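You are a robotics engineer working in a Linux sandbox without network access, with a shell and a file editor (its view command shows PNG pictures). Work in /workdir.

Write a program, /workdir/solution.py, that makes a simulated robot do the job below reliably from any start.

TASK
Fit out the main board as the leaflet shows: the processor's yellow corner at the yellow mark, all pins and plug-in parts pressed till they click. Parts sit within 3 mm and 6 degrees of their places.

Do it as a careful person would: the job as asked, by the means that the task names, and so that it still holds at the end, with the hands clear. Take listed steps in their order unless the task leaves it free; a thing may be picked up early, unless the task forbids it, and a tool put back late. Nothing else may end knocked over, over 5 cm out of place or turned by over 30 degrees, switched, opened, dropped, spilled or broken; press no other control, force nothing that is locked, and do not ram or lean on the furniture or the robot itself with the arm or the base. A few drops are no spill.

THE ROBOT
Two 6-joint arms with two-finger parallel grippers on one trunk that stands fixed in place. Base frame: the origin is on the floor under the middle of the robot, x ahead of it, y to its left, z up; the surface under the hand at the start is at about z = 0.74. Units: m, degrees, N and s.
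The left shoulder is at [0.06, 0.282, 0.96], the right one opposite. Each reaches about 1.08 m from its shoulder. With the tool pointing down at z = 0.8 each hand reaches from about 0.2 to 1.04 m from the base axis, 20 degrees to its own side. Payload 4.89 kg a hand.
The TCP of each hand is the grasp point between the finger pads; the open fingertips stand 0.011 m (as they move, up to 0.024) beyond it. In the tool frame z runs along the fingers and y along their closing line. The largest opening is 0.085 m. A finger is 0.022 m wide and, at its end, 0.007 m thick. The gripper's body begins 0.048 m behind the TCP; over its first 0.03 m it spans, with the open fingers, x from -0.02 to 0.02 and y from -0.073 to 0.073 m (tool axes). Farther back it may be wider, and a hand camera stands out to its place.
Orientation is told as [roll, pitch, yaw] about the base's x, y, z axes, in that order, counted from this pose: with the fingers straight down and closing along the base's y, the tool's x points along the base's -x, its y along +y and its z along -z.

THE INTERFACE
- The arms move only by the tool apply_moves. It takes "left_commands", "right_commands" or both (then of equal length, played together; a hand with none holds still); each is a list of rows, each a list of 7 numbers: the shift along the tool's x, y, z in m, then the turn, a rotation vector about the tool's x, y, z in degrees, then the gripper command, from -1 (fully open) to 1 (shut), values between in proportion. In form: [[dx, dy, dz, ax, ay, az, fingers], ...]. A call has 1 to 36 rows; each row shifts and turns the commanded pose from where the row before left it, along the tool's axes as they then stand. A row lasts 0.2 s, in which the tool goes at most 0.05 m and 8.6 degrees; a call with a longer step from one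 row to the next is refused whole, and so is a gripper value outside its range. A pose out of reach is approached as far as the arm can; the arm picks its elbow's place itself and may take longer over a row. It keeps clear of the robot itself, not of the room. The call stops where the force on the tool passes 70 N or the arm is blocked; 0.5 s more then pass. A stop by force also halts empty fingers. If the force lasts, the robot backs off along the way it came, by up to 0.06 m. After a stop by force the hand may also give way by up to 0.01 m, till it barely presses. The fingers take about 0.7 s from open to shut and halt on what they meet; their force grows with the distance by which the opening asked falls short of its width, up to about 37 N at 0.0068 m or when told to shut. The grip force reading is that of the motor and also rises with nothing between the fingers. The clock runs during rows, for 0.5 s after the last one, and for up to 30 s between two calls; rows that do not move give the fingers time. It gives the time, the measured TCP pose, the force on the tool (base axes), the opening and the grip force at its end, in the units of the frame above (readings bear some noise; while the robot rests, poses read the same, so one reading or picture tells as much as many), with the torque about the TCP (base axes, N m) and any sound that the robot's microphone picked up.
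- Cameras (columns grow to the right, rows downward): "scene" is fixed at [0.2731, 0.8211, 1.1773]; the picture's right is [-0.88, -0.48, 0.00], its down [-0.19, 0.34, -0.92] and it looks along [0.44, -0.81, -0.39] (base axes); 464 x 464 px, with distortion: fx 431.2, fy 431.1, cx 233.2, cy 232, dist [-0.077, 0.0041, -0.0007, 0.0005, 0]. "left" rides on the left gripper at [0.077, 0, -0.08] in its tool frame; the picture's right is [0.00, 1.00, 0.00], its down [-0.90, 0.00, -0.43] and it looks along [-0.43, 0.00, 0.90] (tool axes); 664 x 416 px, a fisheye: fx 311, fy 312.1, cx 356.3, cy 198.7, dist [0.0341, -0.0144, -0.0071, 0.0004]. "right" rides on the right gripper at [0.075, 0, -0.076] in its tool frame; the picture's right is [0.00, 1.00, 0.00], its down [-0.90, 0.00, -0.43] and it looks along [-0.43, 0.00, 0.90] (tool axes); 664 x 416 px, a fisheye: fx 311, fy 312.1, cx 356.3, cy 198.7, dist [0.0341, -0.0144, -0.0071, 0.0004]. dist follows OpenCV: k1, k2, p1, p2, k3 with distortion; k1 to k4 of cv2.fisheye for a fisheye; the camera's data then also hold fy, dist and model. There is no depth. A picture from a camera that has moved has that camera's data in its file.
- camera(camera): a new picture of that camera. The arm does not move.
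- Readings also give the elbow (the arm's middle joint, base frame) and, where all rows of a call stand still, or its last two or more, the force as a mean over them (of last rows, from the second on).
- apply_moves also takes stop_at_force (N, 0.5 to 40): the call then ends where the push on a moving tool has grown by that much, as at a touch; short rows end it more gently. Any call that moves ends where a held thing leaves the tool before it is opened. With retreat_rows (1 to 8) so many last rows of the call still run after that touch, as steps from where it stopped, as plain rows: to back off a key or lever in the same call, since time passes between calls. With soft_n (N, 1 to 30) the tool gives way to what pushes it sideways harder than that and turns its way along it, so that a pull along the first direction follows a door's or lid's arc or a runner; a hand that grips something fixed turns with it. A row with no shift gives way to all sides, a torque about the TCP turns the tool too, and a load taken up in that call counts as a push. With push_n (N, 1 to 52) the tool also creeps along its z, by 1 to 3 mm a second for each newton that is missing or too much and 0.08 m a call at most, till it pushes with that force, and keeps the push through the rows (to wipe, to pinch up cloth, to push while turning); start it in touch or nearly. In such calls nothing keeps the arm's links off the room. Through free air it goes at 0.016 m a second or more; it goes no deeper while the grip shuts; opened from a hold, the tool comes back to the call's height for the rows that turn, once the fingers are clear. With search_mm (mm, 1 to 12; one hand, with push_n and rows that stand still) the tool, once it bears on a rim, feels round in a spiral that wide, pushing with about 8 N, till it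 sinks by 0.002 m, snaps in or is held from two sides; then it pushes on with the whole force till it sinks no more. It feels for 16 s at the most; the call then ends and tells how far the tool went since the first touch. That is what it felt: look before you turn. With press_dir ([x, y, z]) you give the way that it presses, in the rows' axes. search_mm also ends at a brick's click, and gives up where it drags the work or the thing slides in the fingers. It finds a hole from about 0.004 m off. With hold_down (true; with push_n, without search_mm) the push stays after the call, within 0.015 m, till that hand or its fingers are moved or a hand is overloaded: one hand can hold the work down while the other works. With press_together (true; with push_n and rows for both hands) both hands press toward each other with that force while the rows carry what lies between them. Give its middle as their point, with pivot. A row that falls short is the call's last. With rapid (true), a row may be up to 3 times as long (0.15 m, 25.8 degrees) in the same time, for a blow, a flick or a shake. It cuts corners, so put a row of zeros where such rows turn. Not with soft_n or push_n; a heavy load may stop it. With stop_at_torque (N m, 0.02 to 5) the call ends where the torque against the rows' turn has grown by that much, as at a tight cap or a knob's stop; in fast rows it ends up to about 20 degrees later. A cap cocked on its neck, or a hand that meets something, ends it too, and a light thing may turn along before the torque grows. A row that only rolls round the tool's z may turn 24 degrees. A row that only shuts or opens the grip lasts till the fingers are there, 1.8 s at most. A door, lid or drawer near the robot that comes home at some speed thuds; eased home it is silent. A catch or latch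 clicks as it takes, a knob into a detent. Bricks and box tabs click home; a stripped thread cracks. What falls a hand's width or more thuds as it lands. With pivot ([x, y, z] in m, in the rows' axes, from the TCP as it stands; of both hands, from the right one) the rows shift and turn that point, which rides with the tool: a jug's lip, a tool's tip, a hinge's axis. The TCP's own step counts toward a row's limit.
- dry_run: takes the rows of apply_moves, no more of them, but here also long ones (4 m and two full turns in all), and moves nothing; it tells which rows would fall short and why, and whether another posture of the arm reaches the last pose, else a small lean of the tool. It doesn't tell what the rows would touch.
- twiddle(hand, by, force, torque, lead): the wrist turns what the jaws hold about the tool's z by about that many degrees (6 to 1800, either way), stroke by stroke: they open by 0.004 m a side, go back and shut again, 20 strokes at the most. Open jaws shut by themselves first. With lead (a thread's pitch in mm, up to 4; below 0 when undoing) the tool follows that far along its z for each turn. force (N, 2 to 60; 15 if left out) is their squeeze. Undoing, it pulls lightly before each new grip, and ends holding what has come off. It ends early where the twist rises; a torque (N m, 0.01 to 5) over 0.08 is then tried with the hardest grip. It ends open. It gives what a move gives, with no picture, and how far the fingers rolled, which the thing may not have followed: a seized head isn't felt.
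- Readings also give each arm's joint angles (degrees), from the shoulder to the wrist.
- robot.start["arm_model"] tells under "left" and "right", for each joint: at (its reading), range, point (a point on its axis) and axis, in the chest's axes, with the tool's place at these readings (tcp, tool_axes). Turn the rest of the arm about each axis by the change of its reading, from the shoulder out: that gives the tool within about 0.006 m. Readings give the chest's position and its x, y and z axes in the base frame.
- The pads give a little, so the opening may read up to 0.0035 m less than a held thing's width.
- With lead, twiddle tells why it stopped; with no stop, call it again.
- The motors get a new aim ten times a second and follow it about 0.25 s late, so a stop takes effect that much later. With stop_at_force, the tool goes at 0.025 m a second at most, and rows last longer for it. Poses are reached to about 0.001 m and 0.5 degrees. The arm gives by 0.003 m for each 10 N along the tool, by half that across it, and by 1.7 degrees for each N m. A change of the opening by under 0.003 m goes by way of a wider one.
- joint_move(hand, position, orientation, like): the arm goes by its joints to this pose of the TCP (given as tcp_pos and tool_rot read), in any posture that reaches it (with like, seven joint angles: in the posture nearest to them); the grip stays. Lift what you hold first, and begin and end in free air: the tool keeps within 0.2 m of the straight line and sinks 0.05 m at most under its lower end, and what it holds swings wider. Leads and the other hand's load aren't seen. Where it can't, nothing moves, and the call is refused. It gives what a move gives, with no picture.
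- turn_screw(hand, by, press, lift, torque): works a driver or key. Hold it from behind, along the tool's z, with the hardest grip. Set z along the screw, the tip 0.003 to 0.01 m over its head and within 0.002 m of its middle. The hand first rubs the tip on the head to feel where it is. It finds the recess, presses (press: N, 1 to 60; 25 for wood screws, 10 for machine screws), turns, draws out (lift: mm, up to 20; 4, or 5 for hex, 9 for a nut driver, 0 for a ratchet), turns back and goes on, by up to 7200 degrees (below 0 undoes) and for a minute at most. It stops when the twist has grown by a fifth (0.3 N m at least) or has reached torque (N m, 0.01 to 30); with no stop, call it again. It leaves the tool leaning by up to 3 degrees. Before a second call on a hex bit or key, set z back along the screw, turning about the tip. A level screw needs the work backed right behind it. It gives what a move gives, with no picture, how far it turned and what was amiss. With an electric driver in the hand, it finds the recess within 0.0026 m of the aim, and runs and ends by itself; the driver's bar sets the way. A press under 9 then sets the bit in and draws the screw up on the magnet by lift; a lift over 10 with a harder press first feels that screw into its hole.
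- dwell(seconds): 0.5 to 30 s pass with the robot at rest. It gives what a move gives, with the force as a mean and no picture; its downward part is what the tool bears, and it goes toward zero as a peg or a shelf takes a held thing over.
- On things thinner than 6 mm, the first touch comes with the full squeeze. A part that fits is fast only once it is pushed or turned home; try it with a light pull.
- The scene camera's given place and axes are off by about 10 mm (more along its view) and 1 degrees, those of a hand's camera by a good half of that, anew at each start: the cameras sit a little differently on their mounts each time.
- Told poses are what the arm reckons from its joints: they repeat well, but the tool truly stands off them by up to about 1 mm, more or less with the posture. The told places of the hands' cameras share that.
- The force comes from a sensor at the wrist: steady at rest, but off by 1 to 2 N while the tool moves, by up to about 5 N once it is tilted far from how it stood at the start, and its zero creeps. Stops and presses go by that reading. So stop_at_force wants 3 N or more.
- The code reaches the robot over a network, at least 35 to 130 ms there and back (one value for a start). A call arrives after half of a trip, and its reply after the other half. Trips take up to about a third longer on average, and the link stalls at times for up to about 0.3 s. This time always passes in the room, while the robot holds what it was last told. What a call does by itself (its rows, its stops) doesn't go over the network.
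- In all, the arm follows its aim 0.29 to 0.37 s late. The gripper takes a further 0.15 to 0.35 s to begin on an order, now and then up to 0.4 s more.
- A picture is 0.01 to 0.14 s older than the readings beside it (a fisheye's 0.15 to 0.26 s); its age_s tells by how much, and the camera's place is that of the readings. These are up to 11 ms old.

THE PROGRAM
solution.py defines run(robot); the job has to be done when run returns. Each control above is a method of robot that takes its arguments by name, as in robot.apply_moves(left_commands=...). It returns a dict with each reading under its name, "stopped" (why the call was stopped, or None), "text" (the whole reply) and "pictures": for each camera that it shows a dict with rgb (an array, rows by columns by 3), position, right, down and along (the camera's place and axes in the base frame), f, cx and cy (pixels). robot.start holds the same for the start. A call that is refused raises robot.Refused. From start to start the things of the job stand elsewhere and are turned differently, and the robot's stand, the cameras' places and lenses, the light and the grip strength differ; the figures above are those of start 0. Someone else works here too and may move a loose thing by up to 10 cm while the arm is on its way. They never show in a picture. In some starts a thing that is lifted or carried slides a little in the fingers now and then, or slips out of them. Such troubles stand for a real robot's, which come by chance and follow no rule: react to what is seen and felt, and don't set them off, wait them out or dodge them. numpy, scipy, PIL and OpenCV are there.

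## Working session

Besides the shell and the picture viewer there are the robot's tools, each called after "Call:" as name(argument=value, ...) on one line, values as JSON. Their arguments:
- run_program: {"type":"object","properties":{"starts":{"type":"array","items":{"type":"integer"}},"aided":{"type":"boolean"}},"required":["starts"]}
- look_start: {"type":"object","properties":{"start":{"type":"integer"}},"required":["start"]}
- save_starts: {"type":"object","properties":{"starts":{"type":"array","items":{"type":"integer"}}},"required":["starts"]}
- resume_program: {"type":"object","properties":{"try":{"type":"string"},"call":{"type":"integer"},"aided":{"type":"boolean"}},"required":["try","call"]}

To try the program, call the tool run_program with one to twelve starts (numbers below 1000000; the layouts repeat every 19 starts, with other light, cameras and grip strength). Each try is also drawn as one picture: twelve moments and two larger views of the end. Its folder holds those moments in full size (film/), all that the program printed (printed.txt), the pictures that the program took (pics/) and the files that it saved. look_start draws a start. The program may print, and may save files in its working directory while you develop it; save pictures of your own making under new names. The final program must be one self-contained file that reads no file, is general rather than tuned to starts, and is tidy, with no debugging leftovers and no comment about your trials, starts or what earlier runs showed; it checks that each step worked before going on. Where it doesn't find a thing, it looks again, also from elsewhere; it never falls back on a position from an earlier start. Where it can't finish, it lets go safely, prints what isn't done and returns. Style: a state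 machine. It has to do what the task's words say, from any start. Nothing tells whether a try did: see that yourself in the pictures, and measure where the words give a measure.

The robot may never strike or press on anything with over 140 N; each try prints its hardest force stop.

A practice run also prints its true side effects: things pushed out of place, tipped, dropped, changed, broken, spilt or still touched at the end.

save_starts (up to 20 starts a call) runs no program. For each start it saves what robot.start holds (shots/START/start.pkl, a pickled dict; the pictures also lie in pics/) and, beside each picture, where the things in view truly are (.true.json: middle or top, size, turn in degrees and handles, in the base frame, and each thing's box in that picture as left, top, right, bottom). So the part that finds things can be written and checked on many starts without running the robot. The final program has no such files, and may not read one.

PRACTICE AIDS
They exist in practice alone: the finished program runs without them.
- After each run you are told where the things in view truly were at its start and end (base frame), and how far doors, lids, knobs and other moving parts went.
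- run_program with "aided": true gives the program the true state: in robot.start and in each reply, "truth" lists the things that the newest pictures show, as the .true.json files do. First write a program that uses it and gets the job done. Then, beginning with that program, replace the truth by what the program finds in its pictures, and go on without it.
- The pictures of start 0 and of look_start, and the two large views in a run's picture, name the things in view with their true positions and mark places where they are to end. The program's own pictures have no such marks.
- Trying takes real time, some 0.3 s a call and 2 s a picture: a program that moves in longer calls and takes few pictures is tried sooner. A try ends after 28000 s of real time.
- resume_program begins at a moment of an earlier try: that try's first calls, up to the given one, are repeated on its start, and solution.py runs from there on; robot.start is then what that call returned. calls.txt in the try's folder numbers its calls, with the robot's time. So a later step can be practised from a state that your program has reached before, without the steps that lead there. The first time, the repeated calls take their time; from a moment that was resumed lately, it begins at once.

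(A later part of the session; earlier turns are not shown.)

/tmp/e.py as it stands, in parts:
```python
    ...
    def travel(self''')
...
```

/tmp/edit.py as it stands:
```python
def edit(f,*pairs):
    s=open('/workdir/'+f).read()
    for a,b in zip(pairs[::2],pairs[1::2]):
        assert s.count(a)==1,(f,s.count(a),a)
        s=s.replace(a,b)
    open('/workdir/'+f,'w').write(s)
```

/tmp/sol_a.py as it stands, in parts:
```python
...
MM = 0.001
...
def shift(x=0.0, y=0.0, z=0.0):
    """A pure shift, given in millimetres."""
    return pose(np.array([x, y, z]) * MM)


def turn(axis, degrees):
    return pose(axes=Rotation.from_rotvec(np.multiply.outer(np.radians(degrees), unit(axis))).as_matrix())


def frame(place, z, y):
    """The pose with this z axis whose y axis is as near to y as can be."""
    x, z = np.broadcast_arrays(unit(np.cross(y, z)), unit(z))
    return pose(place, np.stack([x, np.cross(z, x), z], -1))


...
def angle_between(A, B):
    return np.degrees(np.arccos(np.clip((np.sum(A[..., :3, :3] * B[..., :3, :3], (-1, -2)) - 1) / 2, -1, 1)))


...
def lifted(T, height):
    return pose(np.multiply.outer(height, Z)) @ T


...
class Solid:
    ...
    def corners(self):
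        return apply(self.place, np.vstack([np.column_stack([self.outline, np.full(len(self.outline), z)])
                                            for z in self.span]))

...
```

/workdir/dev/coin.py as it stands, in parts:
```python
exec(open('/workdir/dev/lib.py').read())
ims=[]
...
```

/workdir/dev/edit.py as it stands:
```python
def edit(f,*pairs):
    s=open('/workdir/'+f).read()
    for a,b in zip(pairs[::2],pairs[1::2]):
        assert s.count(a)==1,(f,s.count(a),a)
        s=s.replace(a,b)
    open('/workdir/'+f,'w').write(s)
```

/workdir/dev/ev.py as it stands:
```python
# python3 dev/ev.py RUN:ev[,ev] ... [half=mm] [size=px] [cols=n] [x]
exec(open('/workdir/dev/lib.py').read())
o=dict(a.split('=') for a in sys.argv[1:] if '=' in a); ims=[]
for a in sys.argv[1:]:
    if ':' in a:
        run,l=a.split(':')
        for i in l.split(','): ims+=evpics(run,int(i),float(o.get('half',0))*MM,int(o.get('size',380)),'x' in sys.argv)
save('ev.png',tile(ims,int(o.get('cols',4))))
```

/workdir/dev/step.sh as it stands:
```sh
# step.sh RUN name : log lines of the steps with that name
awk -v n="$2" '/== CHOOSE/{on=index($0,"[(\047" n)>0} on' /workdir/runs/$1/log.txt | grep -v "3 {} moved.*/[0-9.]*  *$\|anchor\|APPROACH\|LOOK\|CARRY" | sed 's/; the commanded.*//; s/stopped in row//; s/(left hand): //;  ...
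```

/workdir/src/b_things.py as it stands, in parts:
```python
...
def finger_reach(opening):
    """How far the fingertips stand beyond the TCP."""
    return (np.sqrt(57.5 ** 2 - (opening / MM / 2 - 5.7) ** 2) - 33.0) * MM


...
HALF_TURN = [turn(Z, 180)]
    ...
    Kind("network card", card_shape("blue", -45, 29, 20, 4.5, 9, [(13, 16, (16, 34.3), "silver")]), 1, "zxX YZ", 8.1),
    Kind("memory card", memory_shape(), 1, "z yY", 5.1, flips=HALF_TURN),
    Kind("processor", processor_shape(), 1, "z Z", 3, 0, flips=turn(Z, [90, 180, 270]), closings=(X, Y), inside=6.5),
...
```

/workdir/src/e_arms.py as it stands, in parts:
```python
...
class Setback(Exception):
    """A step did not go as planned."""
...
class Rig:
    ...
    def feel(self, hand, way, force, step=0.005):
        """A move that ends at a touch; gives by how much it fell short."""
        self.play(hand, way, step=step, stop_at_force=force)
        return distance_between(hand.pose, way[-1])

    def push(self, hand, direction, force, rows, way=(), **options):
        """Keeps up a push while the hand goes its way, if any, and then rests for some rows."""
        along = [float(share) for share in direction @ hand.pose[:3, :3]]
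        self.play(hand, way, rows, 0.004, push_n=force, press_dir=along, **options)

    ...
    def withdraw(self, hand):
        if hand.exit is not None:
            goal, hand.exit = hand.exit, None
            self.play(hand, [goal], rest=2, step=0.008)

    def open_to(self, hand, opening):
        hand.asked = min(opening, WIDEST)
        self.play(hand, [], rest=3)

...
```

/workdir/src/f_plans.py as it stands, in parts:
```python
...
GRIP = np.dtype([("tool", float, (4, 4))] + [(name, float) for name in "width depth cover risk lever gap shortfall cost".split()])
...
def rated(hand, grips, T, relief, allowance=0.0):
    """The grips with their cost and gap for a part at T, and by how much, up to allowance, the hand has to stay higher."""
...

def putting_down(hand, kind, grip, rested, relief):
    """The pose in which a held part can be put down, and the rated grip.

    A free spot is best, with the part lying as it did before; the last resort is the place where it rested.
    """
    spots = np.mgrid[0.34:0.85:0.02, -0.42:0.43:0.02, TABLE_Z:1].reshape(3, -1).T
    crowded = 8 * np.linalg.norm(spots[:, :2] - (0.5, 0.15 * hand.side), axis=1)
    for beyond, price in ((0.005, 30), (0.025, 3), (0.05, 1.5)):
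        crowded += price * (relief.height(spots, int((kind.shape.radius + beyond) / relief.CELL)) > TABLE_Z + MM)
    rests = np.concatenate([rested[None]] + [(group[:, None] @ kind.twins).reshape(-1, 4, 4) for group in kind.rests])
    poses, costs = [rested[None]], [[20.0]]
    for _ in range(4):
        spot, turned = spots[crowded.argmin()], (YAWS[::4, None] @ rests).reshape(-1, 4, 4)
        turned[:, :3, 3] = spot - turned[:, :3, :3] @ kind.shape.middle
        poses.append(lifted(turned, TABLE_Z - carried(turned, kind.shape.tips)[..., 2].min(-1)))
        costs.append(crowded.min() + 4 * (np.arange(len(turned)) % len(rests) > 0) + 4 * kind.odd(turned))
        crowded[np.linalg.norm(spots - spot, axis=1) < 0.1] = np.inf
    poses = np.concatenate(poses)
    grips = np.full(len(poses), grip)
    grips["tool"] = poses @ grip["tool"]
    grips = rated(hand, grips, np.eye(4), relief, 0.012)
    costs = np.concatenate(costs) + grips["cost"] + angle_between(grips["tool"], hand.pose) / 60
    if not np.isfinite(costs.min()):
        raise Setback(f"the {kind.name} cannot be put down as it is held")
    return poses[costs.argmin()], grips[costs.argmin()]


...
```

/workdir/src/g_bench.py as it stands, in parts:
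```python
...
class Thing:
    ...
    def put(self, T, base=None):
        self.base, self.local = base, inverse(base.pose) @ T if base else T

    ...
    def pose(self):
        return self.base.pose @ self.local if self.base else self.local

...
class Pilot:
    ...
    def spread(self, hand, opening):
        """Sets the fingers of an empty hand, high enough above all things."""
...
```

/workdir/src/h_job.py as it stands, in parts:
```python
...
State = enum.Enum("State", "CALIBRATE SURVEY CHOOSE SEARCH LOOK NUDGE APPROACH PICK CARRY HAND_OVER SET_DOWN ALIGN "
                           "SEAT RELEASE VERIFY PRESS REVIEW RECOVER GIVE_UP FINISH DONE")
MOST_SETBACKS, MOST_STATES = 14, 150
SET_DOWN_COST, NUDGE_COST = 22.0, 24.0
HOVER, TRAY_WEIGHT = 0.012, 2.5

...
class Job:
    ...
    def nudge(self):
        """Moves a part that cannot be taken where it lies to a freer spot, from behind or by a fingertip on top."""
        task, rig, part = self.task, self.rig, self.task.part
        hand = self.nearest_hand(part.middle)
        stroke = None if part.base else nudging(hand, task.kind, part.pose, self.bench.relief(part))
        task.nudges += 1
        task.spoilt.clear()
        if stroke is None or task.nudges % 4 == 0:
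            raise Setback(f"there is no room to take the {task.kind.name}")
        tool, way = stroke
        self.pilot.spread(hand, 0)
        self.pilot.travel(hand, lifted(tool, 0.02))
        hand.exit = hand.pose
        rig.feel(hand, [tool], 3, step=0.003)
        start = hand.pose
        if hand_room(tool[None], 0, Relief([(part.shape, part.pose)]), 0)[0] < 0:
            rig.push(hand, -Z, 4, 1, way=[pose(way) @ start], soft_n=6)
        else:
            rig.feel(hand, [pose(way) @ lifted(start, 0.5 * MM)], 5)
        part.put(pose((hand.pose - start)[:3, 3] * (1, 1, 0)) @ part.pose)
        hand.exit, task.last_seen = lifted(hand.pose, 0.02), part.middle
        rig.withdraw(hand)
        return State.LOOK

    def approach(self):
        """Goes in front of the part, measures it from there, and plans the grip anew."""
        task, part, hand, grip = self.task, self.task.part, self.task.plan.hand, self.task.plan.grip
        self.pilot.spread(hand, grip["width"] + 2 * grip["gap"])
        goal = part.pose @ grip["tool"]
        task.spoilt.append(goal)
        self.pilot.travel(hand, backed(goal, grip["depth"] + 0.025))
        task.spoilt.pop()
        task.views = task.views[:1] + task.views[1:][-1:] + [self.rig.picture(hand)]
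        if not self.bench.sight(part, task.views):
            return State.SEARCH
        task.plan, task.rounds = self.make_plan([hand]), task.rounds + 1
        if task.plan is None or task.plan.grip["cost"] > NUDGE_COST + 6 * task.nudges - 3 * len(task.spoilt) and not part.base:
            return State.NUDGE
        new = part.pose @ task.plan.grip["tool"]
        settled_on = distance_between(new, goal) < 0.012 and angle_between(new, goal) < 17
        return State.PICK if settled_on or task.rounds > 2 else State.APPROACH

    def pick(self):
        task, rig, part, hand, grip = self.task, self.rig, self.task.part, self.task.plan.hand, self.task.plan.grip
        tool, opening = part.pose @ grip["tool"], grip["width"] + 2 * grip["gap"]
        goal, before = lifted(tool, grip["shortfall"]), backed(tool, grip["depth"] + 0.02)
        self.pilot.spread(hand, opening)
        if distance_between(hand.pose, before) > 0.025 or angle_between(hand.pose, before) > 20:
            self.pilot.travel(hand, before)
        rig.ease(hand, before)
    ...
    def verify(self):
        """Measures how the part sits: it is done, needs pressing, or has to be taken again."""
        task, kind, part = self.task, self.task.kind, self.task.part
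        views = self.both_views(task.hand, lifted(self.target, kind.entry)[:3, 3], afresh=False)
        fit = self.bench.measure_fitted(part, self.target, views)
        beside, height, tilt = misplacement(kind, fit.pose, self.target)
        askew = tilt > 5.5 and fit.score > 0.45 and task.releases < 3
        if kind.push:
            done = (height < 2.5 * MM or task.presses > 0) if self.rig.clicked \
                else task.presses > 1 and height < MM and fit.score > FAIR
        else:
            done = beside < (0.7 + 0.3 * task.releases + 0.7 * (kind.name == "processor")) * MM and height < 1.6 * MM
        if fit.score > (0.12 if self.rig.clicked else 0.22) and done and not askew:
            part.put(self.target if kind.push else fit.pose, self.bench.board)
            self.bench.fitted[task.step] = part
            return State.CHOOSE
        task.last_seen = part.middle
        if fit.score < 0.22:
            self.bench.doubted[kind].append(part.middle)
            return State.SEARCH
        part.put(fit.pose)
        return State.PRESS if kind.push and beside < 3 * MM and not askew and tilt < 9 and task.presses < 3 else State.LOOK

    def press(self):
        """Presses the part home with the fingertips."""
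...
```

```bash
cd /workdir; grep -n "^def \|^class " src/d_finding.py; sed -n '/^class Sighting/,$p' src/d_finding.py
```

```text
5:class Relief:
65:def tones(rgb):
70:def likelihood_table():
91:class Evidence:
152:def support(evidence, kind, poses, count):
166:def likely_places(kind, evidence, relief, centre, reach, count):
187:def settled(shape, poses, relief):
193:def climb(kind, poses, evidence, relief):
210:def distinct(kind, poses, scores, degrees, count):
219:def best_placed(evidence, point, count=4):
225:def unlikeliness(kind, T, scene):
236:class Sighting:
256:def best_sighting(kind, guesses, evidence, scene):
276:def guesses_at(kind, rests, place, evidence, relief):
290:def search(kind, evidence, scene, centre, reach, expected=(), doubted=()):
320:def find_mat(views):
336:def find_leaflet(views, room):
class Sighting:
    """A pose of a thing, fitted to its edges and weighed by its colours.

    lingers tells whether the last of the views, too, bears it out.
    """

    def __init__(self, kind, guess, evidence, scene, slack=None):
        slack = slack or ((5, 5, 0.2, 0.1, 0.1, 3) if kind.flat else (3, 3, 3, 8, 8, 8))
        fit = Fit(kind.shape, guess, [one.view for one in evidence], slack, scene, (8, 4, 2) if kind.flat else (5, 3, 2))
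        total, area = support(evidence, kind, fit.pose[None], 1500)
        self.fit, self.pose, self.score, self.colours = fit, kind.righted(fit.pose), fit.score, total[0] / area[0]
        self.merit = fit.score + 0.1 * np.clip(self.colours, -2, 1.5) - (0 if kind.flat else unlikeliness(kind, self.pose, scene))
        matched, seen = fit.edges[-1].score(fit.pose)
        self.lingers = matched > 0.13 * seen - 2
        self.plausible = self.merit > FAINT and self.score > FAINT - 0.03

    def lead_over(self, other):
        return self.fit.lead_over(other.fit) + 0.1 * (self.colours - other.colours)


def best_sighting(kind, guesses, evidence, scene):
    """The best of the poses that some guesses lead to, or of those that look much like it."""
    views = [one.view for one in evidence]
    if not kind.flat:
        guesses = [Fit(kind.bulk, guess, views, (4, 4, 3, 6, 6, 10), scene, (9, 5)).pose for guess in guesses] \
            + guesses[:1]
    best = max((Sighting(kind, guess, evidence, scene) for guess in guesses), key=lambda s: s.merit)
    for slip in kind.slips if best.score > 0.15 else []:
        while (moved := Sighting(kind, best.pose @ slip, evidence, scene)).merit > best.merit + 0.005:
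            best = moved
    flipped = [Sighting(kind, best.pose @ flip, evidence, scene) for flip in kind.flips if best.score > 0.15]
    best = max([best, *flipped], key=lambda s: s.lead_over(best))
    if kind.pivot is not None and 0.1 < best.score < SURE:
        pivot = pose(apply(best.pose, kind.pivot * MM))
        level = frame(pivot[:3, 3], X, Z) @ shift(*-kind.pivot)
        best = max([best] + [Sighting(kind, pivot @ yaw @ inverse(pivot) @ level, evidence, scene) for yaw in YAWS[::4]],
                   key=lambda s: s.merit)
    return best


def guesses_at(kind, rests, place, evidence, relief):
    """The distinct poses near a place that suit the colours best."""
    shape = kind.shape
    poses = np.repeat([yaw @ rest for rest in rests for yaw in YAWS], 24 if kind.flat else 12 // len(rests), 0)
    offsets = RANDOM.normal(size=(len(poses), 3)) * min(shape.radius * 0.22, 0.02) * (1, 1, 0)
    poses[:, :3, 3] = place + offsets - poses[:, :3, :3] @ shape.middle
    poses[:, 2, 3] -= relief.headroom(poses, shape.tips, -6)
    totals = support(evidence, kind, poses, 240 if kind.flat else 120)[0]
    poses = climb(kind, distinct(kind, poses, totals, min(50, 100 / len(kind.twins) + 10), 7), evidence, relief)
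    totals, areas = support(evidence, kind, poses, 1500)
    fair = (totals >= totals.max() - 0.4 * abs(totals.max())) & (totals > -0.35 * areas)
    return list(distinct(kind, poses, np.where(fair, totals, -np.inf), 12, 4))


def search(kind, evidence, scene, centre, reach, expected=(), doubted=()):
    """The best plausible sighting of a thing within reach of centre, or None.

    The expected poses are tried first. At the doubted places it has been looked for in vain.
    """
    def rank(sighting):
        middle = apply(sighting.pose, kind.shape.middle)
        return sighting.merit - 0.12 * sum(np.linalg.norm(middle - place) < 0.012 for place in doubted)

    relief = Relief([] if kind.flat else scene)
    sightings = []
    for guess in expected:
        near = best_placed(evidence, guess[:3, 3])
        if near:
            sightings.append(Sighting(kind, guess, near, scene))
            if sightings[-1].plausible and rank(sightings[-1]) > SURE - 0.2:
                return sightings[-1]
    places = likely_places(kind, evidence, relief, centre, reach, 10)
    trials = [(kind.rests[0], place) for place in [*places[:4], *places[:1], *places[4:]]] \
        + [(rests, place) for rests in kind.rests[1:] for place in places[:2]]
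    for count, (rests, place) in enumerate(trials):
        if any(rank(sighting) > max(SURE - 0.03 * count, FAIR) for sighting in sightings):
            break
        near = best_placed(evidence, place)
        guesses = guesses_at(kind, rests, place, near, relief) if near else []
        if guesses:
            sightings.append(best_sighting(kind, guesses, near, scene))
    return max((sighting for sighting in sightings if sighting.plausible), key=rank, default=None)


def find_mat(views):
    """Roughly where the blue mat is: in the rectangle that holds most blue and least bare bench."""
    step = 4
    grid = np.mgrid[300:1200:step, -600:700:step, 0:1][..., 0].transpose(1, 2, 0) * MM + TABLE_Z * Z
    votes = np.zeros(grid.shape[:2])
    for view in views:
        pixels = view.pixels(grid)
        shown = view.lens.shows(pixels)
        tone = tones(sample(cv2.blur(view.rgb, (3, 3)), pixels))
        tone -= np.median(tone[shown & (tone[..., 0] > np.percentile(tone[shown, 0], 80))], 0) - tones(COLOURS[TABLE])
        blue = np.linalg.norm((tone - tones(COLOURS[COLOUR_INDEX["blue mat"]]))[..., 1:], axis=2) < 0.17
        votes += shown * (blue - 0.3 * (tone[..., 0] > tones(COLOURS[TABLE])[0] - 0.25))
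    votes = cv2.blur(votes, (640 // step, 334 // step), borderType=cv2.BORDER_CONSTANT)
    return pose(grid.reshape(-1, 3)[votes.argmax()])


def find_leaflet(views, room):
    """The pose of the leaflet: the one at which its border stands out brightest from what is round it."""
    foot = [((-7, y, 0), (2, y, 4)) for y in range(-200, 201, 10)]
    sides = [((z * np.tan(np.radians(30)), side * 215, z), (z * np.tan(np.radians(30)), side * 206, z))
             for side in (-1, 1) for z in range(5, 120, 7)]
    poses = np.array([room @ shift(x, y) @ turn(Z, yaw) for x in range(100, 200, 4) for y in range(-100, 101, 5)
                      for yaw in np.arange(-9, 9.1, 1.5)])
    points, votes = np.array(foot + sides).reshape(-1, 3) * MM, np.zeros(len(poses))
    for view in views:
        light, paper = tones(cv2.blur(view.rgb, (3, 3)))[..., 0], np.log(np.percentile(view.rgb, 90)) - 0.25
        for some in np.array_split(np.arange(len(poses)), 25):
            pixels = view.pixels(carried(poses[some], points))
            outer, inner = sample(light, pixels).reshape(len(some), -1, 2).T
            votes[some] += np.sum(np.clip(inner - outer, -0.2, 0.25) * (inner > paper) * view.lens.shows(pixels[:, 1::2]).T, 0)
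    return poses[votes.argmax()]
```

```bash
cd /workdir; cat > /tmp/e1.py <<'EOF'
import sys; sys.path.insert(0,'/workdir/dev')
from edit import edit
edit('src/f_plans.py','''def putting_down(hand, kind, grip, rested, relief):''','''def rolling(kind):
    """For either way round of the hand: the grips, first to last, of one stroke that rolls an upright disc by its top."""
    width, leans = np.ptp(kind.shape.corners[:, 1]), pose(kind.shape.middle) @ turn(Y, np.linspace(-22, 22, 23))
    return np.array([[(lean @ frame((6.5 * MM + finger_reach(width)) * Z, -Z, side * Y), width, 4 * MM, 2 * MM, 0, 0, 0, 0, 0)
                      for lean in leans] for side in (-1, 1)], GRIP)


def putting_down(hand, kind, grip, rested, relief):''')
edit('src/h_job.py','''"SEAT RELEASE VERIFY PRESS REVIEW''','''"SEAT RELEASE VERIFY PRESS ROLL REVIEW''',
'''        part.put(fit.pose)
        return State.PRESS if kind.push and beside''','''        part.put(fit.pose)
        if kind.disc and height < 2 * MM and task.presses < 2:
            return State.ROLL
        return State.PRESS if kind.push and beside''',
'''        rig.withdraw(hand)
        return State.VERIFY

    # -------------------------------------------------------------- ending''','''        rig.withdraw(hand)
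        return State.VERIFY

    def roll(self):
        """Rolls a disc that lies in its slot without a click, stroke by stroke and under a push, till it catches."""
        task, rig, relief = self.task, self.rig, self.bench.relief(self.task.part)
        task.presses += 1
        options = [(hand, rated(hand, stroke, self.target, relief)) for hand in rig.hands for stroke in rolling(task.kind)]
        hand, stroke = min(options, key=lambda option: option[1]["cost"].mean()
                           + angle_between(self.target @ option[1]["tool"][0], option[0].pose) / 60)
        if not np.isfinite(stroke["cost"].max()):
            raise Setback(f"there is no room to roll the {task.kind.name}")
        task.hand, tools, opening = hand, self.target @ stroke["tool"], stroke["width"][0] + 9 * MM
        self.pilot.spread(hand, opening)
        for _ in itertools.takewhile(lambda _: not rig.clicked, range(STROKES)):
            self.pilot.travel(hand, lifted(tools[0], 0.014))
            hand.exit = hand.pose
            rig.feel(hand, [tools[0]], 4)
            rig.open_to(hand, 0)
            for way in np.array_split(tools[1:], 2):
                if not rig.clicked:
                    rig.push(hand, -Z, 15, 1, way=way)
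            hand.exit = lifted(hand.pose, 0.022)
            rig.open_to(hand, opening)
        rig.withdraw(hand)
        return State.VERIFY

    # -------------------------------------------------------------- ending''',
'''HOVER, TRAY_WEIGHT = 0.012, 2.5''','''HOVER, TRAY_WEIGHT, STROKES = 0.012, 2.5, 10''')
EOF
python3 /tmp/e1.py; sh dev/step.sh 025_start69 memory 2>&1 | cut -c1-180 | head -75
```

```text
 1457.3 #674 == CHOOSE  [('memory card', (35, -50, 0.9))] cpu 285 mem 401
 1457.3 #674    plan right 3.6 [w3 tip(0,-0,12) v8.6 t1 g6.5 s0.0 c2.6]
 1470.0 #679    sight True held (-0.4 0.2 1.3)(-1.1 0.2 -0.3) ev72 score 0.46/345 truth(0.5 -0.7 0.2) tilt 0/0
 1470.0 #679    plan right 2.8 [w3 tip(0,-0,12) v8.6 t0 g6.5 s0.0 c1.7]
 1470.0 #679   PICK  
 1475.2 #681      r 9 {'sf': 5} moved (-0.4 -0.2 -40.2)  F (0.4 0.5 0.5) op 16.7/16.5  
 1479.2 #683      lift memory card 0.3
 1479.2 #683   ALIGN  w3 tip(0,-0,11) v8.6 t0 g6.5 s0.0 c1.0
 1485.7 #685 DROP memory card at (765.3 -98.5 815.3)
 1491.9 #689   RECOVER the memory card slipped out of the fingers 
 1491.9 #689   SEARCH  
 1497.1 #693    seek (765.1 -98.5 755.0) (782.6 -131.6 768.5) ev73 score 0.46/597 truth(-9.6 9.6 3.5) tilt 81/83
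 1497.1 #693    plan right 17.2 [w31 tip(-3,-7,16) v8.1 t19 g6.5 s0.0 c3.9] HO [w3 tip(25,-0,18) v4.6 t0 g6.5 s0.0 c7.3]
 1518.7 #698    sight True  (0.4 0.3 1.0)(2.7 -1.7 -0.7) ev74 score 0.44/674 truth(-10.0 9.3 2.5) tilt 85/83
 1518.7 #698    plan right 15.9 [w31 tip(11,-8,16) v8.0 t29 g6.5 s0.0 c4.3] HO [w4 tip(-19,-0,18) v4.6 t0 g6.5 s0.0 c5.7]
 1525.1 #700    sight True  (0.0 -0.1 -0.2)(-0.3 0.4 0.1) ev75 score 0.43/955 truth(-10.0 9.4 2.8) tilt 84/83
 1525.1 #700    plan right 15.8 [w31 tip(11,-8,16) v8.0 t29 g6.5 s0.0 c4.1] HO [w4 tip(-19,-0,18) v4.6 t0 g6.5 s0.0 c5.7]
 1525.1 #700   PICK  
 1531.9 #702      r 9 {'sf': 5} moved (-15.2 8.5 -30.0)  F (0.5 -0.5 0.2) op 43.9/44.0  
 1535.9 #704      lift memory card 0.8
 1535.9 #704   HAND_OVER  w4 tip(-19,-0,18) v4.6 t0 g6.5 s0.0 c5.7
 1550.2 #710    load True (-0.7 1.2 -1.6)(5.3 2.5 0.8) ev76 score 0.27/400 truth(15.9 3.9 -2.7) tilt 39/45
 1555.2 #712      l 7 {'sf': 4} moved (0.7 -16.1 -19.9)  F (0.4 -1.6 2.3) op 13.9/13.5  
 1562.2 #715   ALIGN  w4 tip(-19,-0,18) v4.6 t0 g6.5 s0.0 c5.7
 1576.3 #721    load True (-0.2 0.4 1.0)(1.5 0.2 0.1) ev77 score 0.39/304 truth(-17.2 -1.5 0.6) tilt 2/0
 1576.3 #721   SEAT  
 1581.9 #723      l 8 {'sf': 4} moved (0.4 -0.1 -4.5) at (-0.0 0.3 4.8)(0.2 0.4 -0.3) F (0.4 -0.7 0.9) op 3.7/0.0  5 TOUCH
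 1584.1 #724      l 7 {'push_n': 13, 'soft_n': 2} moved (0.1 0.0 -1.2) at (0.2 0.3 3.6)(0.1 0.1 -0.2) F (1.2 0.5 13.4) op 3.7/0.0  
 1601.0 #725      l 3 {'push_n': 13, 'search_mm': 3} moved (0.5 -2.1 -0.8) at (0.8 -1.1 2.9)(0.5 0.1 1.1) F (3.2 3.7 7.1) op 4.1/0.0  
 1602.9 #726      l 6 {'push_n': 22, 'soft_n': 4} moved (-0.1 -0.4 -0.4) at (0.7 -1.8 2.5)(0.4 0.1 0.4) F (-1.8 4.7 23.5) op 4.1/0.0  
 1602.9 #726   RELEASE  
 1607.6 #728   VERIFY  
 1607.6 #730    fitted memory card beside 0.5 height 2.5 tilt 1.1 (0.2 -0.0 1.6)(0.8 0.8 0.4) ev78 score 0.17/295 truth(-17.4 -15.8 -10.6) tilt 1/87
 1607.6 #730   SEARCH  
 1618.3 #735    seek (724.6 14.9 755.0) (659.4 0.2 767.7) ev79 score 0.51/500 truth(47.6 0.8 -0.7) tilt 87/87
 1618.3 #735    plan right 43.2 [w31 tip(0,-1,16) v2.6 t15 g1.6 s1.4 c28.1] HO [w3 tip(24,-0,11) v9.5 t15 g4.0 s0.0 c8.4]
 1628.8 #740    sight True  (-0.3 -0.3 0.4)(-0.0 0.1 0.0) ev80 score 0.40/469 truth(47.9 1.1 -1.0) tilt 87/87
 1628.8 #740    plan right 35.8 [w31 tip(-6,-1,16) v1.2 t3 g2.5 s0.0 c22.5] HO [w3 tip(25,-0,18) v4.6 t0 g6.5 s0.0 c7.3]
 1628.8 #740   PICK  
 1636.3 #743      r 6 {'sf': 5} moved (0.5 -2.0 -22.9)  F (0.6 0.0 0.3) op 36.0/36.0  
 1637.7 #744      r 3 {'sf': 4} moved (0.1 0.6 -1.3)  F (0.4 0.9 0.5) op 36.4/36.0  3 TOUCH
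 1638.8 #745      r 2 {} moved (-0.2 -0.2 1.1)  F (0.4 0.0 0.1) op 36.0/36.0  
 1643.1 #747   RECOVER the fingers did not close on the memory card as planned 
 1650.6 #750 == CHOOSE  [('memory card', (35, -50, 0.9))] cpu 310 mem 401
 1650.6 #750    plan right 3.6 [w3 tip(0,-0,12) v8.6 t2 g6.5 s0.0 c2.6]
 1661.0 #755    sight True held (-0.7 -0.1 1.0)(-1.0 -1.2 -0.2) ev81 score 0.48/333 truth(0.5 -1.2 -0.1) tilt 0/1
 1661.0 #755    plan right 2.8 [w3 tip(0,-0,12) v8.6 t0 g6.5 s0.0 c1.7]
 1661.0 #755   PICK  
 1666.1 #757      r 9 {'sf': 5} moved (-0.9 -0.8 -40.5)  F (0.6 0.2 0.3) op 16.7/16.5  
 1670.4 #759      lift memory card 0.8
 1670.4 #759   ALIGN  w3 tip(0,-0,11) v8.6 t0 g6.5 s0.0 c1.4
 1681.4 #764    load True (1.1 -0.8 -0.9)(-0.3 -0.3 0.2) ev82 score 0.50/320 truth(0.3 0.3 1.7) tilt 0/0
 1681.4 #764   SEAT  
 1685.9 #766      r 8 {'sf': 4} moved (-0.1 -0.2 -3.6) at (-0.5 -0.2 5.5)(0.2 -0.1 0.2) F (0.5 0.7 0.2) op 3.7/0.0  6 TOUCH
 1688.0 #767      r 7 {'push_n': 13, 'soft_n': 2} moved (0.3 0.2 -0.1) at (-0.2 -0.0 5.4)(0.2 0.0 0.2) F (-0.9 0.2 12.8) op 3.7/0.0  
 1696.1 #768      r 3 {'push_n': 13, 'search_mm': 3} moved (0.0 8.4 -7.4) at (-0.4 9.3 -2.0)(1.7 0.2 0.1) F (-0.1 0.3 1.8) op 3.7/0.0  3 it sank and bears again, or is held from tw
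 1698.0 #769      r 6 {'push_n': 22, 'soft_n': 4} moved (0.4 0.1 -0.4) at (0.2 9.6 -2.4)(1.9 -0.1 0.1) F (-2.5 -1.2 22.7) op 3.7/0.0  
 1698.0 #769   RELEASE  
 1702.9 #771   VERIFY  
 1702.9 #773    fitted memory card beside 0.2 height -0.2 tilt 0.9 (-0.0 0.2 -0.6)(-0.8 0.4 0.0) ev83 score 0.12/205 truth(0.1 9.7 -7.4) tilt 1/59
 1702.9 #773   SEARCH  
 1713.8 #778    seek (723.1 26.1 755.0) None ev84 score 0.04/361 truth(-0.1 1.0 -2.5) tilt 0/59
 1726.6 #782    seek (723.1 26.1 755.0) None ev85 score 0.04/694 truth(-0.1 1.0 -2.5) tilt 0/59
 1726.6 #782   SURVEY  
 1771.8 #815    stock 15 views; missing ['memory card'] mounts ['(-11.5 5.2 6.3)(0.1 -0.0 0.2)', '(-2.6 3.5 5.9)(-0.5 -0.1 -0.2)']
 1771.8 #815   RECOVER the memory card is not to be seen 
 1793.5 #817 == CHOOSE  [('memory card', (35, -50, 0.9))] cpu 337 mem 420
 1793.5 #817   SURVEY  
 1825.0 #843    stock 13 views; missing ['memory card'] mounts ['(-11.5 5.2 6.3)(0.1 -0.0 0.2)', '(-2.6 3.5 5.9)(-0.5 -0.1 -0.2)']
 1825.0 #843   RECOVER the memory card is not to be seen 
 1846.4 #845 == CHOOSE  [('memory card', (35, -50, 0.9))] cpu 354 mem 420
 1846.4 #845   SURVEY  
 1878.2 #871    stock 13 views; missing ['memory card'] mounts ['(-11.5 5.2 6.3)(0.1 -0.0 0.2)', '(-2.6 3.5 5.9)(-0.5 -0.1 -0.2)']
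 1878.2 #871   RECOVER the memory card is not to be seen 
 1902.1 #873 == CHOOSE  [('memory card', (35, -50, 0.9))] cpu 374 mem 420
```

```bash
cd /workdir; cat dev/replay.py; cat dev/lib.py | head -60
```

```text
# replay.py RUNGLOB names tags [-v] : run the measurement of recorded events again with the present code
exec(open('/workdir/dev/lib.py').read())
import collections
def replay(e):
    k=e['kind']; b=Bench(e['scene'][0][1]); b.scene=lambda *w:list(e['scene']); b.refit_carriers=lambda *a:None
    b.trays=[next((Thing(s,T) for s,T in e['scene'] if s is t),None) for t in TRAYS]; b.board=next(Thing(s,T) for s,T in e['scene'] if s is BOARD)
    p=Thing(k.shape,e['before'],k); ok=True
    if e['tag']=='sight': b.set_loose(p,e['before']); ok=b.sight(p,e['views'])
    if e['tag']=='seek': p=b.seek(k,e['views'],e.get('centre',apply(e['pose'],k.shape.middle)+(0.02,0.02,0)),e.get('seat',np.eye(4))); ok=p is not None
    if e['tag']=='load':
        h=type('H',(),{})(); h.pose,h.opening,h.load=e['tool'],e['opening'],p; ok=b.measure_load(h,e['views'])
    if e['tag']=='fitted': p.put(b.measure_fitted(p,e['before'],e['views']).pose)
    return ok,p.pose if p else None
if __name__=='__main__':
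    S=collections.defaultdict(list)
    for d in sorted(sum([glob.glob('/workdir/runs/'+g) for g in sys.argv[1].split(',')],[])):
        run=d.split('/')[-1]
        for i,e in enumerate(events(run)):
            if e['tag'] in sys.argv[3] and re.search(sys.argv[2],e['name']):
                e=loadev(run,i); k=e['kind']; t0=time.time(); ok,T=replay(e); dt=time.time()-t0
                if T is None: print(run,i,e['tag'],k.name,'NONE'); continue
                sc=Fit(k.shape,T,e['views'],(1e-3,)*6,e['scene'],(2,)).score
                dd=np.linalg.norm(apply(T,k.shape.middle)-apply(e['pose'],k.shape.middle))*1e3; da=k.turn_between(T,e['pose'])
                S[k.name,e['tag']].append((e['score'],sc,dt,dd))
                if dd>1.2 or da>2.5 or ok!=e.get('ok',True) or '-v' in sys.argv: print(run,i,e['tag'],k.name,ok,'d %.1f a %.0f score %.2f->%.2f'%(dd,da,e['score'],sc),'up',np.round(T[2,:3],1),flush=True)
    for key,v in S.items(): v=np.array(v); print(key,len(v),'mean score %.2f->%.2f min %.2f->%.2f time %.1f median d %.2f'%(*v.mean(0)[:2],*v.min(0)[:2],v[:,2].mean(),np.median(v[:,3])))
import glob,os,pickle,sys,json,time
os.environ.setdefault('OPENBLAS_NUM_THREADS','1')
for _f in sorted(glob.glob('/workdir/src/[a-y]_*.py')): exec(compile(open(_f).read(),_f,'exec'))
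np.set_printoptions(precision=2,suppress=True,linewidth=170)
def told_place(p): return frame(p['position'],p['along'],p['down'])
def toolpose(st,h): return pose(st[h+'_tcp_pos'],Rotation.from_euler('xyz',st[h+'_tool_rot'],degrees=True).as_matrix()@DOWN[:3,:3])
def mklens(start,h):
    if isinstance(start,int): start=pickle.load(open(f'/workdir/shots/{start}/start.pkl','rb'))
    return Lens(start['pictures'][h],toolpose(start,h))
def save(f,im): cv2.imwrite('/workdir/v/'+f,im[...,::-1] if im.ndim==3 else im)
def tile(ims,cols):
    h=max(i.shape[0] for i in ims); w=max(i.shape[1] for i in ims); M=np.zeros(((len(ims)+cols-1)//cols*h,cols*w,3),np.uint8)
    for k,i in enumerate(ims): M[k//cols*h:k//cols*h+i.shape[0],k%cols*w:k%cols*w+i.shape[1]]=i
    return M
def draw(view,items,centre=None,half=None,size=480,gam=0.7,around=(),box=None,text=''):
    if box is None:
        c=view.pixels(np.array(centre)); r=half/np.linalg.norm(centre-view.eye)*view.lens.focus[0]; box=(c[0]-r,c[1]-r,c[0]+r,c[1]+r)
    s=size/(box[2]-box[0]); H=int((box[3]-box[1])*s)
    im=cv2.warpAffine(view.rgb,np.array([[s,0,-s*box[0]],[0,s,-s*box[1]]]),(size,H),flags=cv2.INTER_CUBIC)
    im=(255*(im/255.)**gam).astype(np.uint8)
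    for shape,T in items:
        ar=[a for a in list(around)+view.hands if a[0] is not shape]
        e=Edges(view,shape,T,ar,2); m=e.pull(T,0.9)[3]
        for p,a,w,k in zip(e.pixels,e.across,e.weight,m):
            t=np.array([a[1],-a[0]])*min(0.8,4/s); q=[tuple(np.round(((p+d)-box[:2])*s*16).astype(int)) for d in (-t,t)]
            cv2.line(im,q[0],q[1],(0,255,0) if k>0.4 else (255,0,255),1,cv2.LINE_AA,4)
    cv2.putText(im,text,(3,14),0,0.5,(255,255,0),1)
    return im
def show6(T): return np.r_[T[:3,3]*1e3,np.degrees(rotation_vector(T))]
def logviews(run,start):
    L=pickle.load(open(f'/workdir/runs/{run}/log.pkl','rb')); lens={h:mklens(start,h) for h in('left','right')}; V=[]
    for r in L:
        (h,p),=r['pictures'].items(); v=View(p['rgb'],lens[h],r['st'].get('read',told_place(p)@inverse(lens[h].told)),r['st'][h+'_opening']); v.hand=h; v.st=r['st']; V.append(v)
    return V,lens
def baviews(run,start):
    sys.path.insert(0,'/workdir/dev'); import base
    fs,cc,_=pickle.load(open(f'/workdir/runs/{run}/ba.pkl','rb')); lens={h:mklens(start,h) for h in('left','right')}; V=[]
    for f,c in zip(fs,cc):
        if '000_' in f: continue
        h='left' if 'left' in f else 'right'; p=json.load(open('/workdir/'+f[:-4]+'.json')); p['rgb']=c.rgb
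        v=View(p['rgb'],lens[h],pose(c.p,c.R)@inverse(lens[h].mount),0.0853); v.hand=h; v.name=f[-13:]; V.append(v)
    return V,lens
def facefit(shape,obs,reach=3,only=None,prior=1.5,quiet=False):
    """obs: list of (view,T,around). prints face positions of each solid."""
    data={}
    for v,T,around in obs:
        e=Edges(v,shape,T,[a for a in list(around)+v.hands if a[0] is not shape],reach)
        pts,slope,_,_=e.pull(T,1); slope=slope@T[:3,:3]
        done=np.zeros(len(pts),bool)
        for k,s in list(enumerate(shape.solids))[::-1]:
            if not s.sharp: continue
            q=apply(inverse(s.place),e.points); g=slope@s.place[:3,:3]; tol=2e-5
            inz=(q[:,2]>s.span[0]-tol)&(q[:,2]<s.span[1]+tol)
            cols=[(np.abs(q[:,2]-z)<tol)*g[:,2] for z in s.span]
            if s.radius:
                d=q[:,:2]-s.outline.mean(0); on=inz&(np.abs(np.linalg.norm(d,axis=1)-s.radius)<tol)
                cols+=[g[:,0],g[:,1],np.sum(unit(d)*g[:,:2],1)/2]
            else:
                st,run,out=s.sides(); D=q[:,:2]@out[:,:2].T-np.sum(out[:,:2]*st,1); on=inz&(np.abs(D.max(1))<tol)
                cols+=[(np.abs(D[:,j])<tol)*(g@out[j]) for j in range(len(out))]
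```

```bash
cd /workdir; python3 - <<'EOF'
import sys; sys.path.insert(0,'/workdir/dev')
from edit import edit
edit('src/b_things.py','''"z yY", 5.1, flips=HALF_TURN),''','''"z yY", 5.1, slips=[shift(x=15.8), shift(x=-15.8)], flips=HALF_TURN),''')
EOF
(timeout 500 python3 dev/replay.py '025_start69,025_start68' memory sight,seek,load -v | cut -c1-150 | head -70) ; python3 dev/ev.py 025_start69:73,75,79,80 half=90 size=420 cols=4 | tail -3
```

```text
025_start68 54 sight memory card True d 0.0 a 0 score 0.60->0.60 up [-0.  0.  1.]
025_start68 55 seek memory card NONE
025_start68 56 seek memory card NONE
025_start68 58 sight memory card True d 0.0 a 0 score 0.55->0.55 up [-0.  0.  1.]
025_start68 59 load memory card True d 0.0 a 0 score 0.47->0.47 up [0. 0. 1.]
025_start68 60 sight memory card True d 15.8 a 2 score 0.33->0.63 up [ 0. -1.  0.]
025_start68 61 sight memory card True d 16.0 a 180 score 0.47->0.64 up [-0. -1. -0.]
025_start68 62 sight memory card True d 0.0 a 0 score 0.63->0.63 up [-0. -1.  0.]
025_start68 63 sight memory card True d 0.0 a 0 score 0.63->0.63 up [ 0. -1. -0.]
025_start68 64 load memory card True d 0.0 a 0 score 0.60->0.60 up [-0.  -0.5  0.9]
025_start68 65 load memory card True d 0.0 a 0 score 0.54->0.54 up [0. 0. 1.]
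025_start68 66 sight memory card True d 0.0 a 0 score 0.64->0.64 up [-0. -1.  0.]
025_start68 67 sight memory card True d 0.0 a 0 score 0.63->0.63 up [-0. -1.  0.]
025_start68 68 load memory card True d 0.0 a 0 score 0.56->0.56 up [-0.  -0.7  0.7]
025_start68 69 sight memory card True d 15.8 a 180 score 0.47->0.65 up [-0. -1.  0.]
025_start68 70 sight memory card True d 15.8 a 180 score 0.50->0.67 up [-0. -1.  0.]
025_start68 71 sight memory card True d 0.0 a 0 score 0.63->0.63 up [-0. -1.  0.]
025_start68 72 load memory card True d 0.0 a 0 score 0.65->0.65 up [-0.  -0.5  0.9]
025_start68 73 sight memory card True d 0.0 a 0 score 0.67->0.67 up [ 0. -1. -0.]
025_start68 74 sight memory card True d 0.0 a 0 score 0.68->0.68 up [ 0. -1. -0.]
025_start68 75 load memory card True d 0.0 a 0 score 0.58->0.58 up [-0.  -0.7  0.7]
025_start68 76 sight memory card True d 0.0 a 0 score 0.64->0.64 up [ 0. -1.  0.]
025_start68 77 sight memory card True d 0.0 a 0 score 0.64->0.64 up [ 0. -1.  0.]
025_start68 78 load memory card True d 0.0 a 0 score 0.59->0.59 up [-0.  -0.5  0.9]
025_start68 79 sight memory card True d 31.7 a 0 score 0.42->0.61 up [0. 1. 0.]
025_start68 80 sight memory card True d 0.0 a 0 score 0.63->0.63 up [0. 1. 0.]
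025_start68 81 sight memory card True d 0.0 a 0 score 0.65->0.65 up [0. 1. 0.]
025_start68 83 sight memory card True d 15.7 a 0 score 0.51->0.61 up [-0.  1. -0.]
025_start68 84 sight memory card True d 15.7 a 0 score 0.52->0.63 up [-0.  1. -0.]
025_start68 85 sight memory card True d 0.0 a 0 score 0.66->0.66 up [0. 1. 0.]
025_start68 86 sight memory card True d 0.0 a 0 score 0.66->0.66 up [-0.  1.  0.]
025_start68 87 sight memory card True d 15.7 a 0 score 0.54->0.65 up [ 0.  1. -0.]
025_start68 88 sight memory card True d 15.7 a 0 score 0.54->0.64 up [-0.  1. -0.]
025_start68 89 sight memory card True d 15.7 a 0 score 0.54->0.64 up [-0.  1. -0.]
025_start68 90 sight memory card True d 15.8 a 0 score 0.53->0.64 up [0. 1. 0.]
025_start68 91 sight memory card True d 15.8 a 0 score 0.50->0.60 up [0. 1. 0.]
025_start68 92 sight memory card True d 15.8 a 0 score 0.53->0.63 up [-0.  1.  0.]
025_start68 94 sight memory card True d 0.0 a 0 score 0.64->0.64 up [-0.  1. -0.]
025_start68 95 sight memory card True d 0.0 a 0 score 0.65->0.65 up [-0.  1. -0.]
025_start68 96 sight memory card True d 31.6 a 0 score 0.37->0.53 up [ 0.  1. -0.]
025_start68 97 sight memory card True d 31.5 a 0 score 0.47->0.66 up [-0.  1.  0.]
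025_start68 98 sight memory card True d 15.8 a 0 score 0.53->0.64 up [-0.  1.  0.]
025_start68 99 sight memory card True d 15.8 a 0 score 0.53->0.63 up [-0.  1.  0.]
025_start68 100 load memory card True d 15.8 a 0 score 0.50->0.58 up [0.  0.4 0.9]
025_start68 101 load memory card True d 15.9 a 0 score 0.47->0.59 up [0. 0. 1.]
025_start68 104 sight memory card True d 22.0 a 9 score 0.13->0.19 up [0.1 0.  1. ]
025_start68 105 sight memory card False d 0.0 a 0 score 0.17->0.17 up [ 0.2 -0.1  1. ]
025_start68 106 seek memory card NONE
025_start68 107 sight memory card False d 17.4 a 60 score 0.30->0.07 up [ 0.1 -1.   0.2]
025_start68 108 sight memory card True d 0.0 a 0 score 0.66->0.66 up [-0.  -0.7  0.7]
025_start68 109 sight memory card False d 0.0 a 0 score 0.17->0.17 up [-0.  -0.7  0.7]
025_start68 110 seek memory card True d 2.4 a 179 score 0.38->0.37 up [-0.  -0.1  1. ]
025_start68 111 sight memory card True d 0.7 a 13 score 0.50->0.66 up [-0.  -0.7  0.7]
025_start68 112 sight memory card True d 0.0 a 0 score 0.67->0.67 up [-0.  -0.7  0.7]
025_start68 113 sight memory card True d 17.3 a 1 score 0.45->0.50 up [-0.  -0.7  0.7]
025_start68 114 sight memory card True d 0.0 a 0 score 0.67->0.67 up [-0.  -0.7  0.7]
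025_start68 115 sight memory card True d 0.0 a 0 score 0.49->0.49 up [ 0.1 -0.7  0.7]
025_start68 116 sight memory card True d 0.0 a 0 score 0.63->0.63 up [-0.  -0.8  0.7]
025_start68 117 sight memory card False d 0.0 a 0 score 0.05->0.05 up [-0.  -0.8  0.7]
025_start68 118 seek memory card NONE
025_start68 119 sight memory card True d 0.0 a 0 score 0.56->0.56 up [ 0.  -1.  -0.1]
025_start68 120 sight memory card False d 0.0 a 0 score 0.13->0.13 up [ 0.  -1.  -0.1]
025_start68 121 seek memory card NONE
025_start68 122 seek memory card NONE
025_start68 123 sight memory card True d 0.0 a 0 score 0.49->0.49 up [-0.  -0.9 -0.4]
025_start68 124 sight memory card False d 0.0 a 0 score 0.11->0.11 up [-0.  -0.9 -0.4]
025_start68 125 seek memory card NONE
025_start68 126 seek memory card NONE
025_start68 129 sight memory card True d 0.0 a 0 score 0.56->0.56 up [ 0.  -0.9 -0.4]
025_start68 131 sight memory card True d 0.0 a 0 score 0.54->0.54 up [ 0.  -0.9 -0.4]
```

```bash
cd /workdir; (timeout 500 python3 dev/replay.py '025_start69' memory sight,seek,load -v | cut -c1-150 | head -20)
```

```text
025_start69 72 sight memory card True d 0.0 a 0 score 0.46->0.46 up [-0.  0.  1.]
025_start69 73 seek memory card True d 15.7 a 0 score 0.46->0.55 up [-0.2  1.   0.1]
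025_start69 74 sight memory card True d 15.7 a 0 score 0.44->0.53 up [-0.2  1.   0.1]
025_start69 75 sight memory card True d 15.7 a 0 score 0.43->0.51 up [-0.2  1.   0.1]
025_start69 76 load memory card True d 16.2 a 3 score 0.27->0.50 up [0.2 0.6 0.7]
025_start69 77 load memory card True d 15.9 a 0 score 0.39->0.52 up [0. 0. 1.]
025_start69 79 seek memory card True d 47.2 a 0 score 0.51->0.59 up [-0.   1.   0.1]
025_start69 80 sight memory card True d 47.4 a 0 score 0.40->0.56 up [-0.  1.  0.]
025_start69 81 sight memory card True d 0.0 a 0 score 0.48->0.48 up [0. 0. 1.]
025_start69 82 load memory card True d 0.0 a 0 score 0.50->0.50 up [ 0. -0.  1.]
025_start69 84 seek memory card NONE
025_start69 85 seek memory card NONE
('memory card', 'sight') 5 mean score 0.44->0.51 min 0.40->0.46 time 1.5 median d 15.74
('memory card', 'seek') 2 mean score 0.48->0.57 min 0.46->0.55 time 5.0 median d 31.47
('memory card', 'load') 3 mean score 0.39->0.51 min 0.27->0.50 time 1.8 median d 15.89
```

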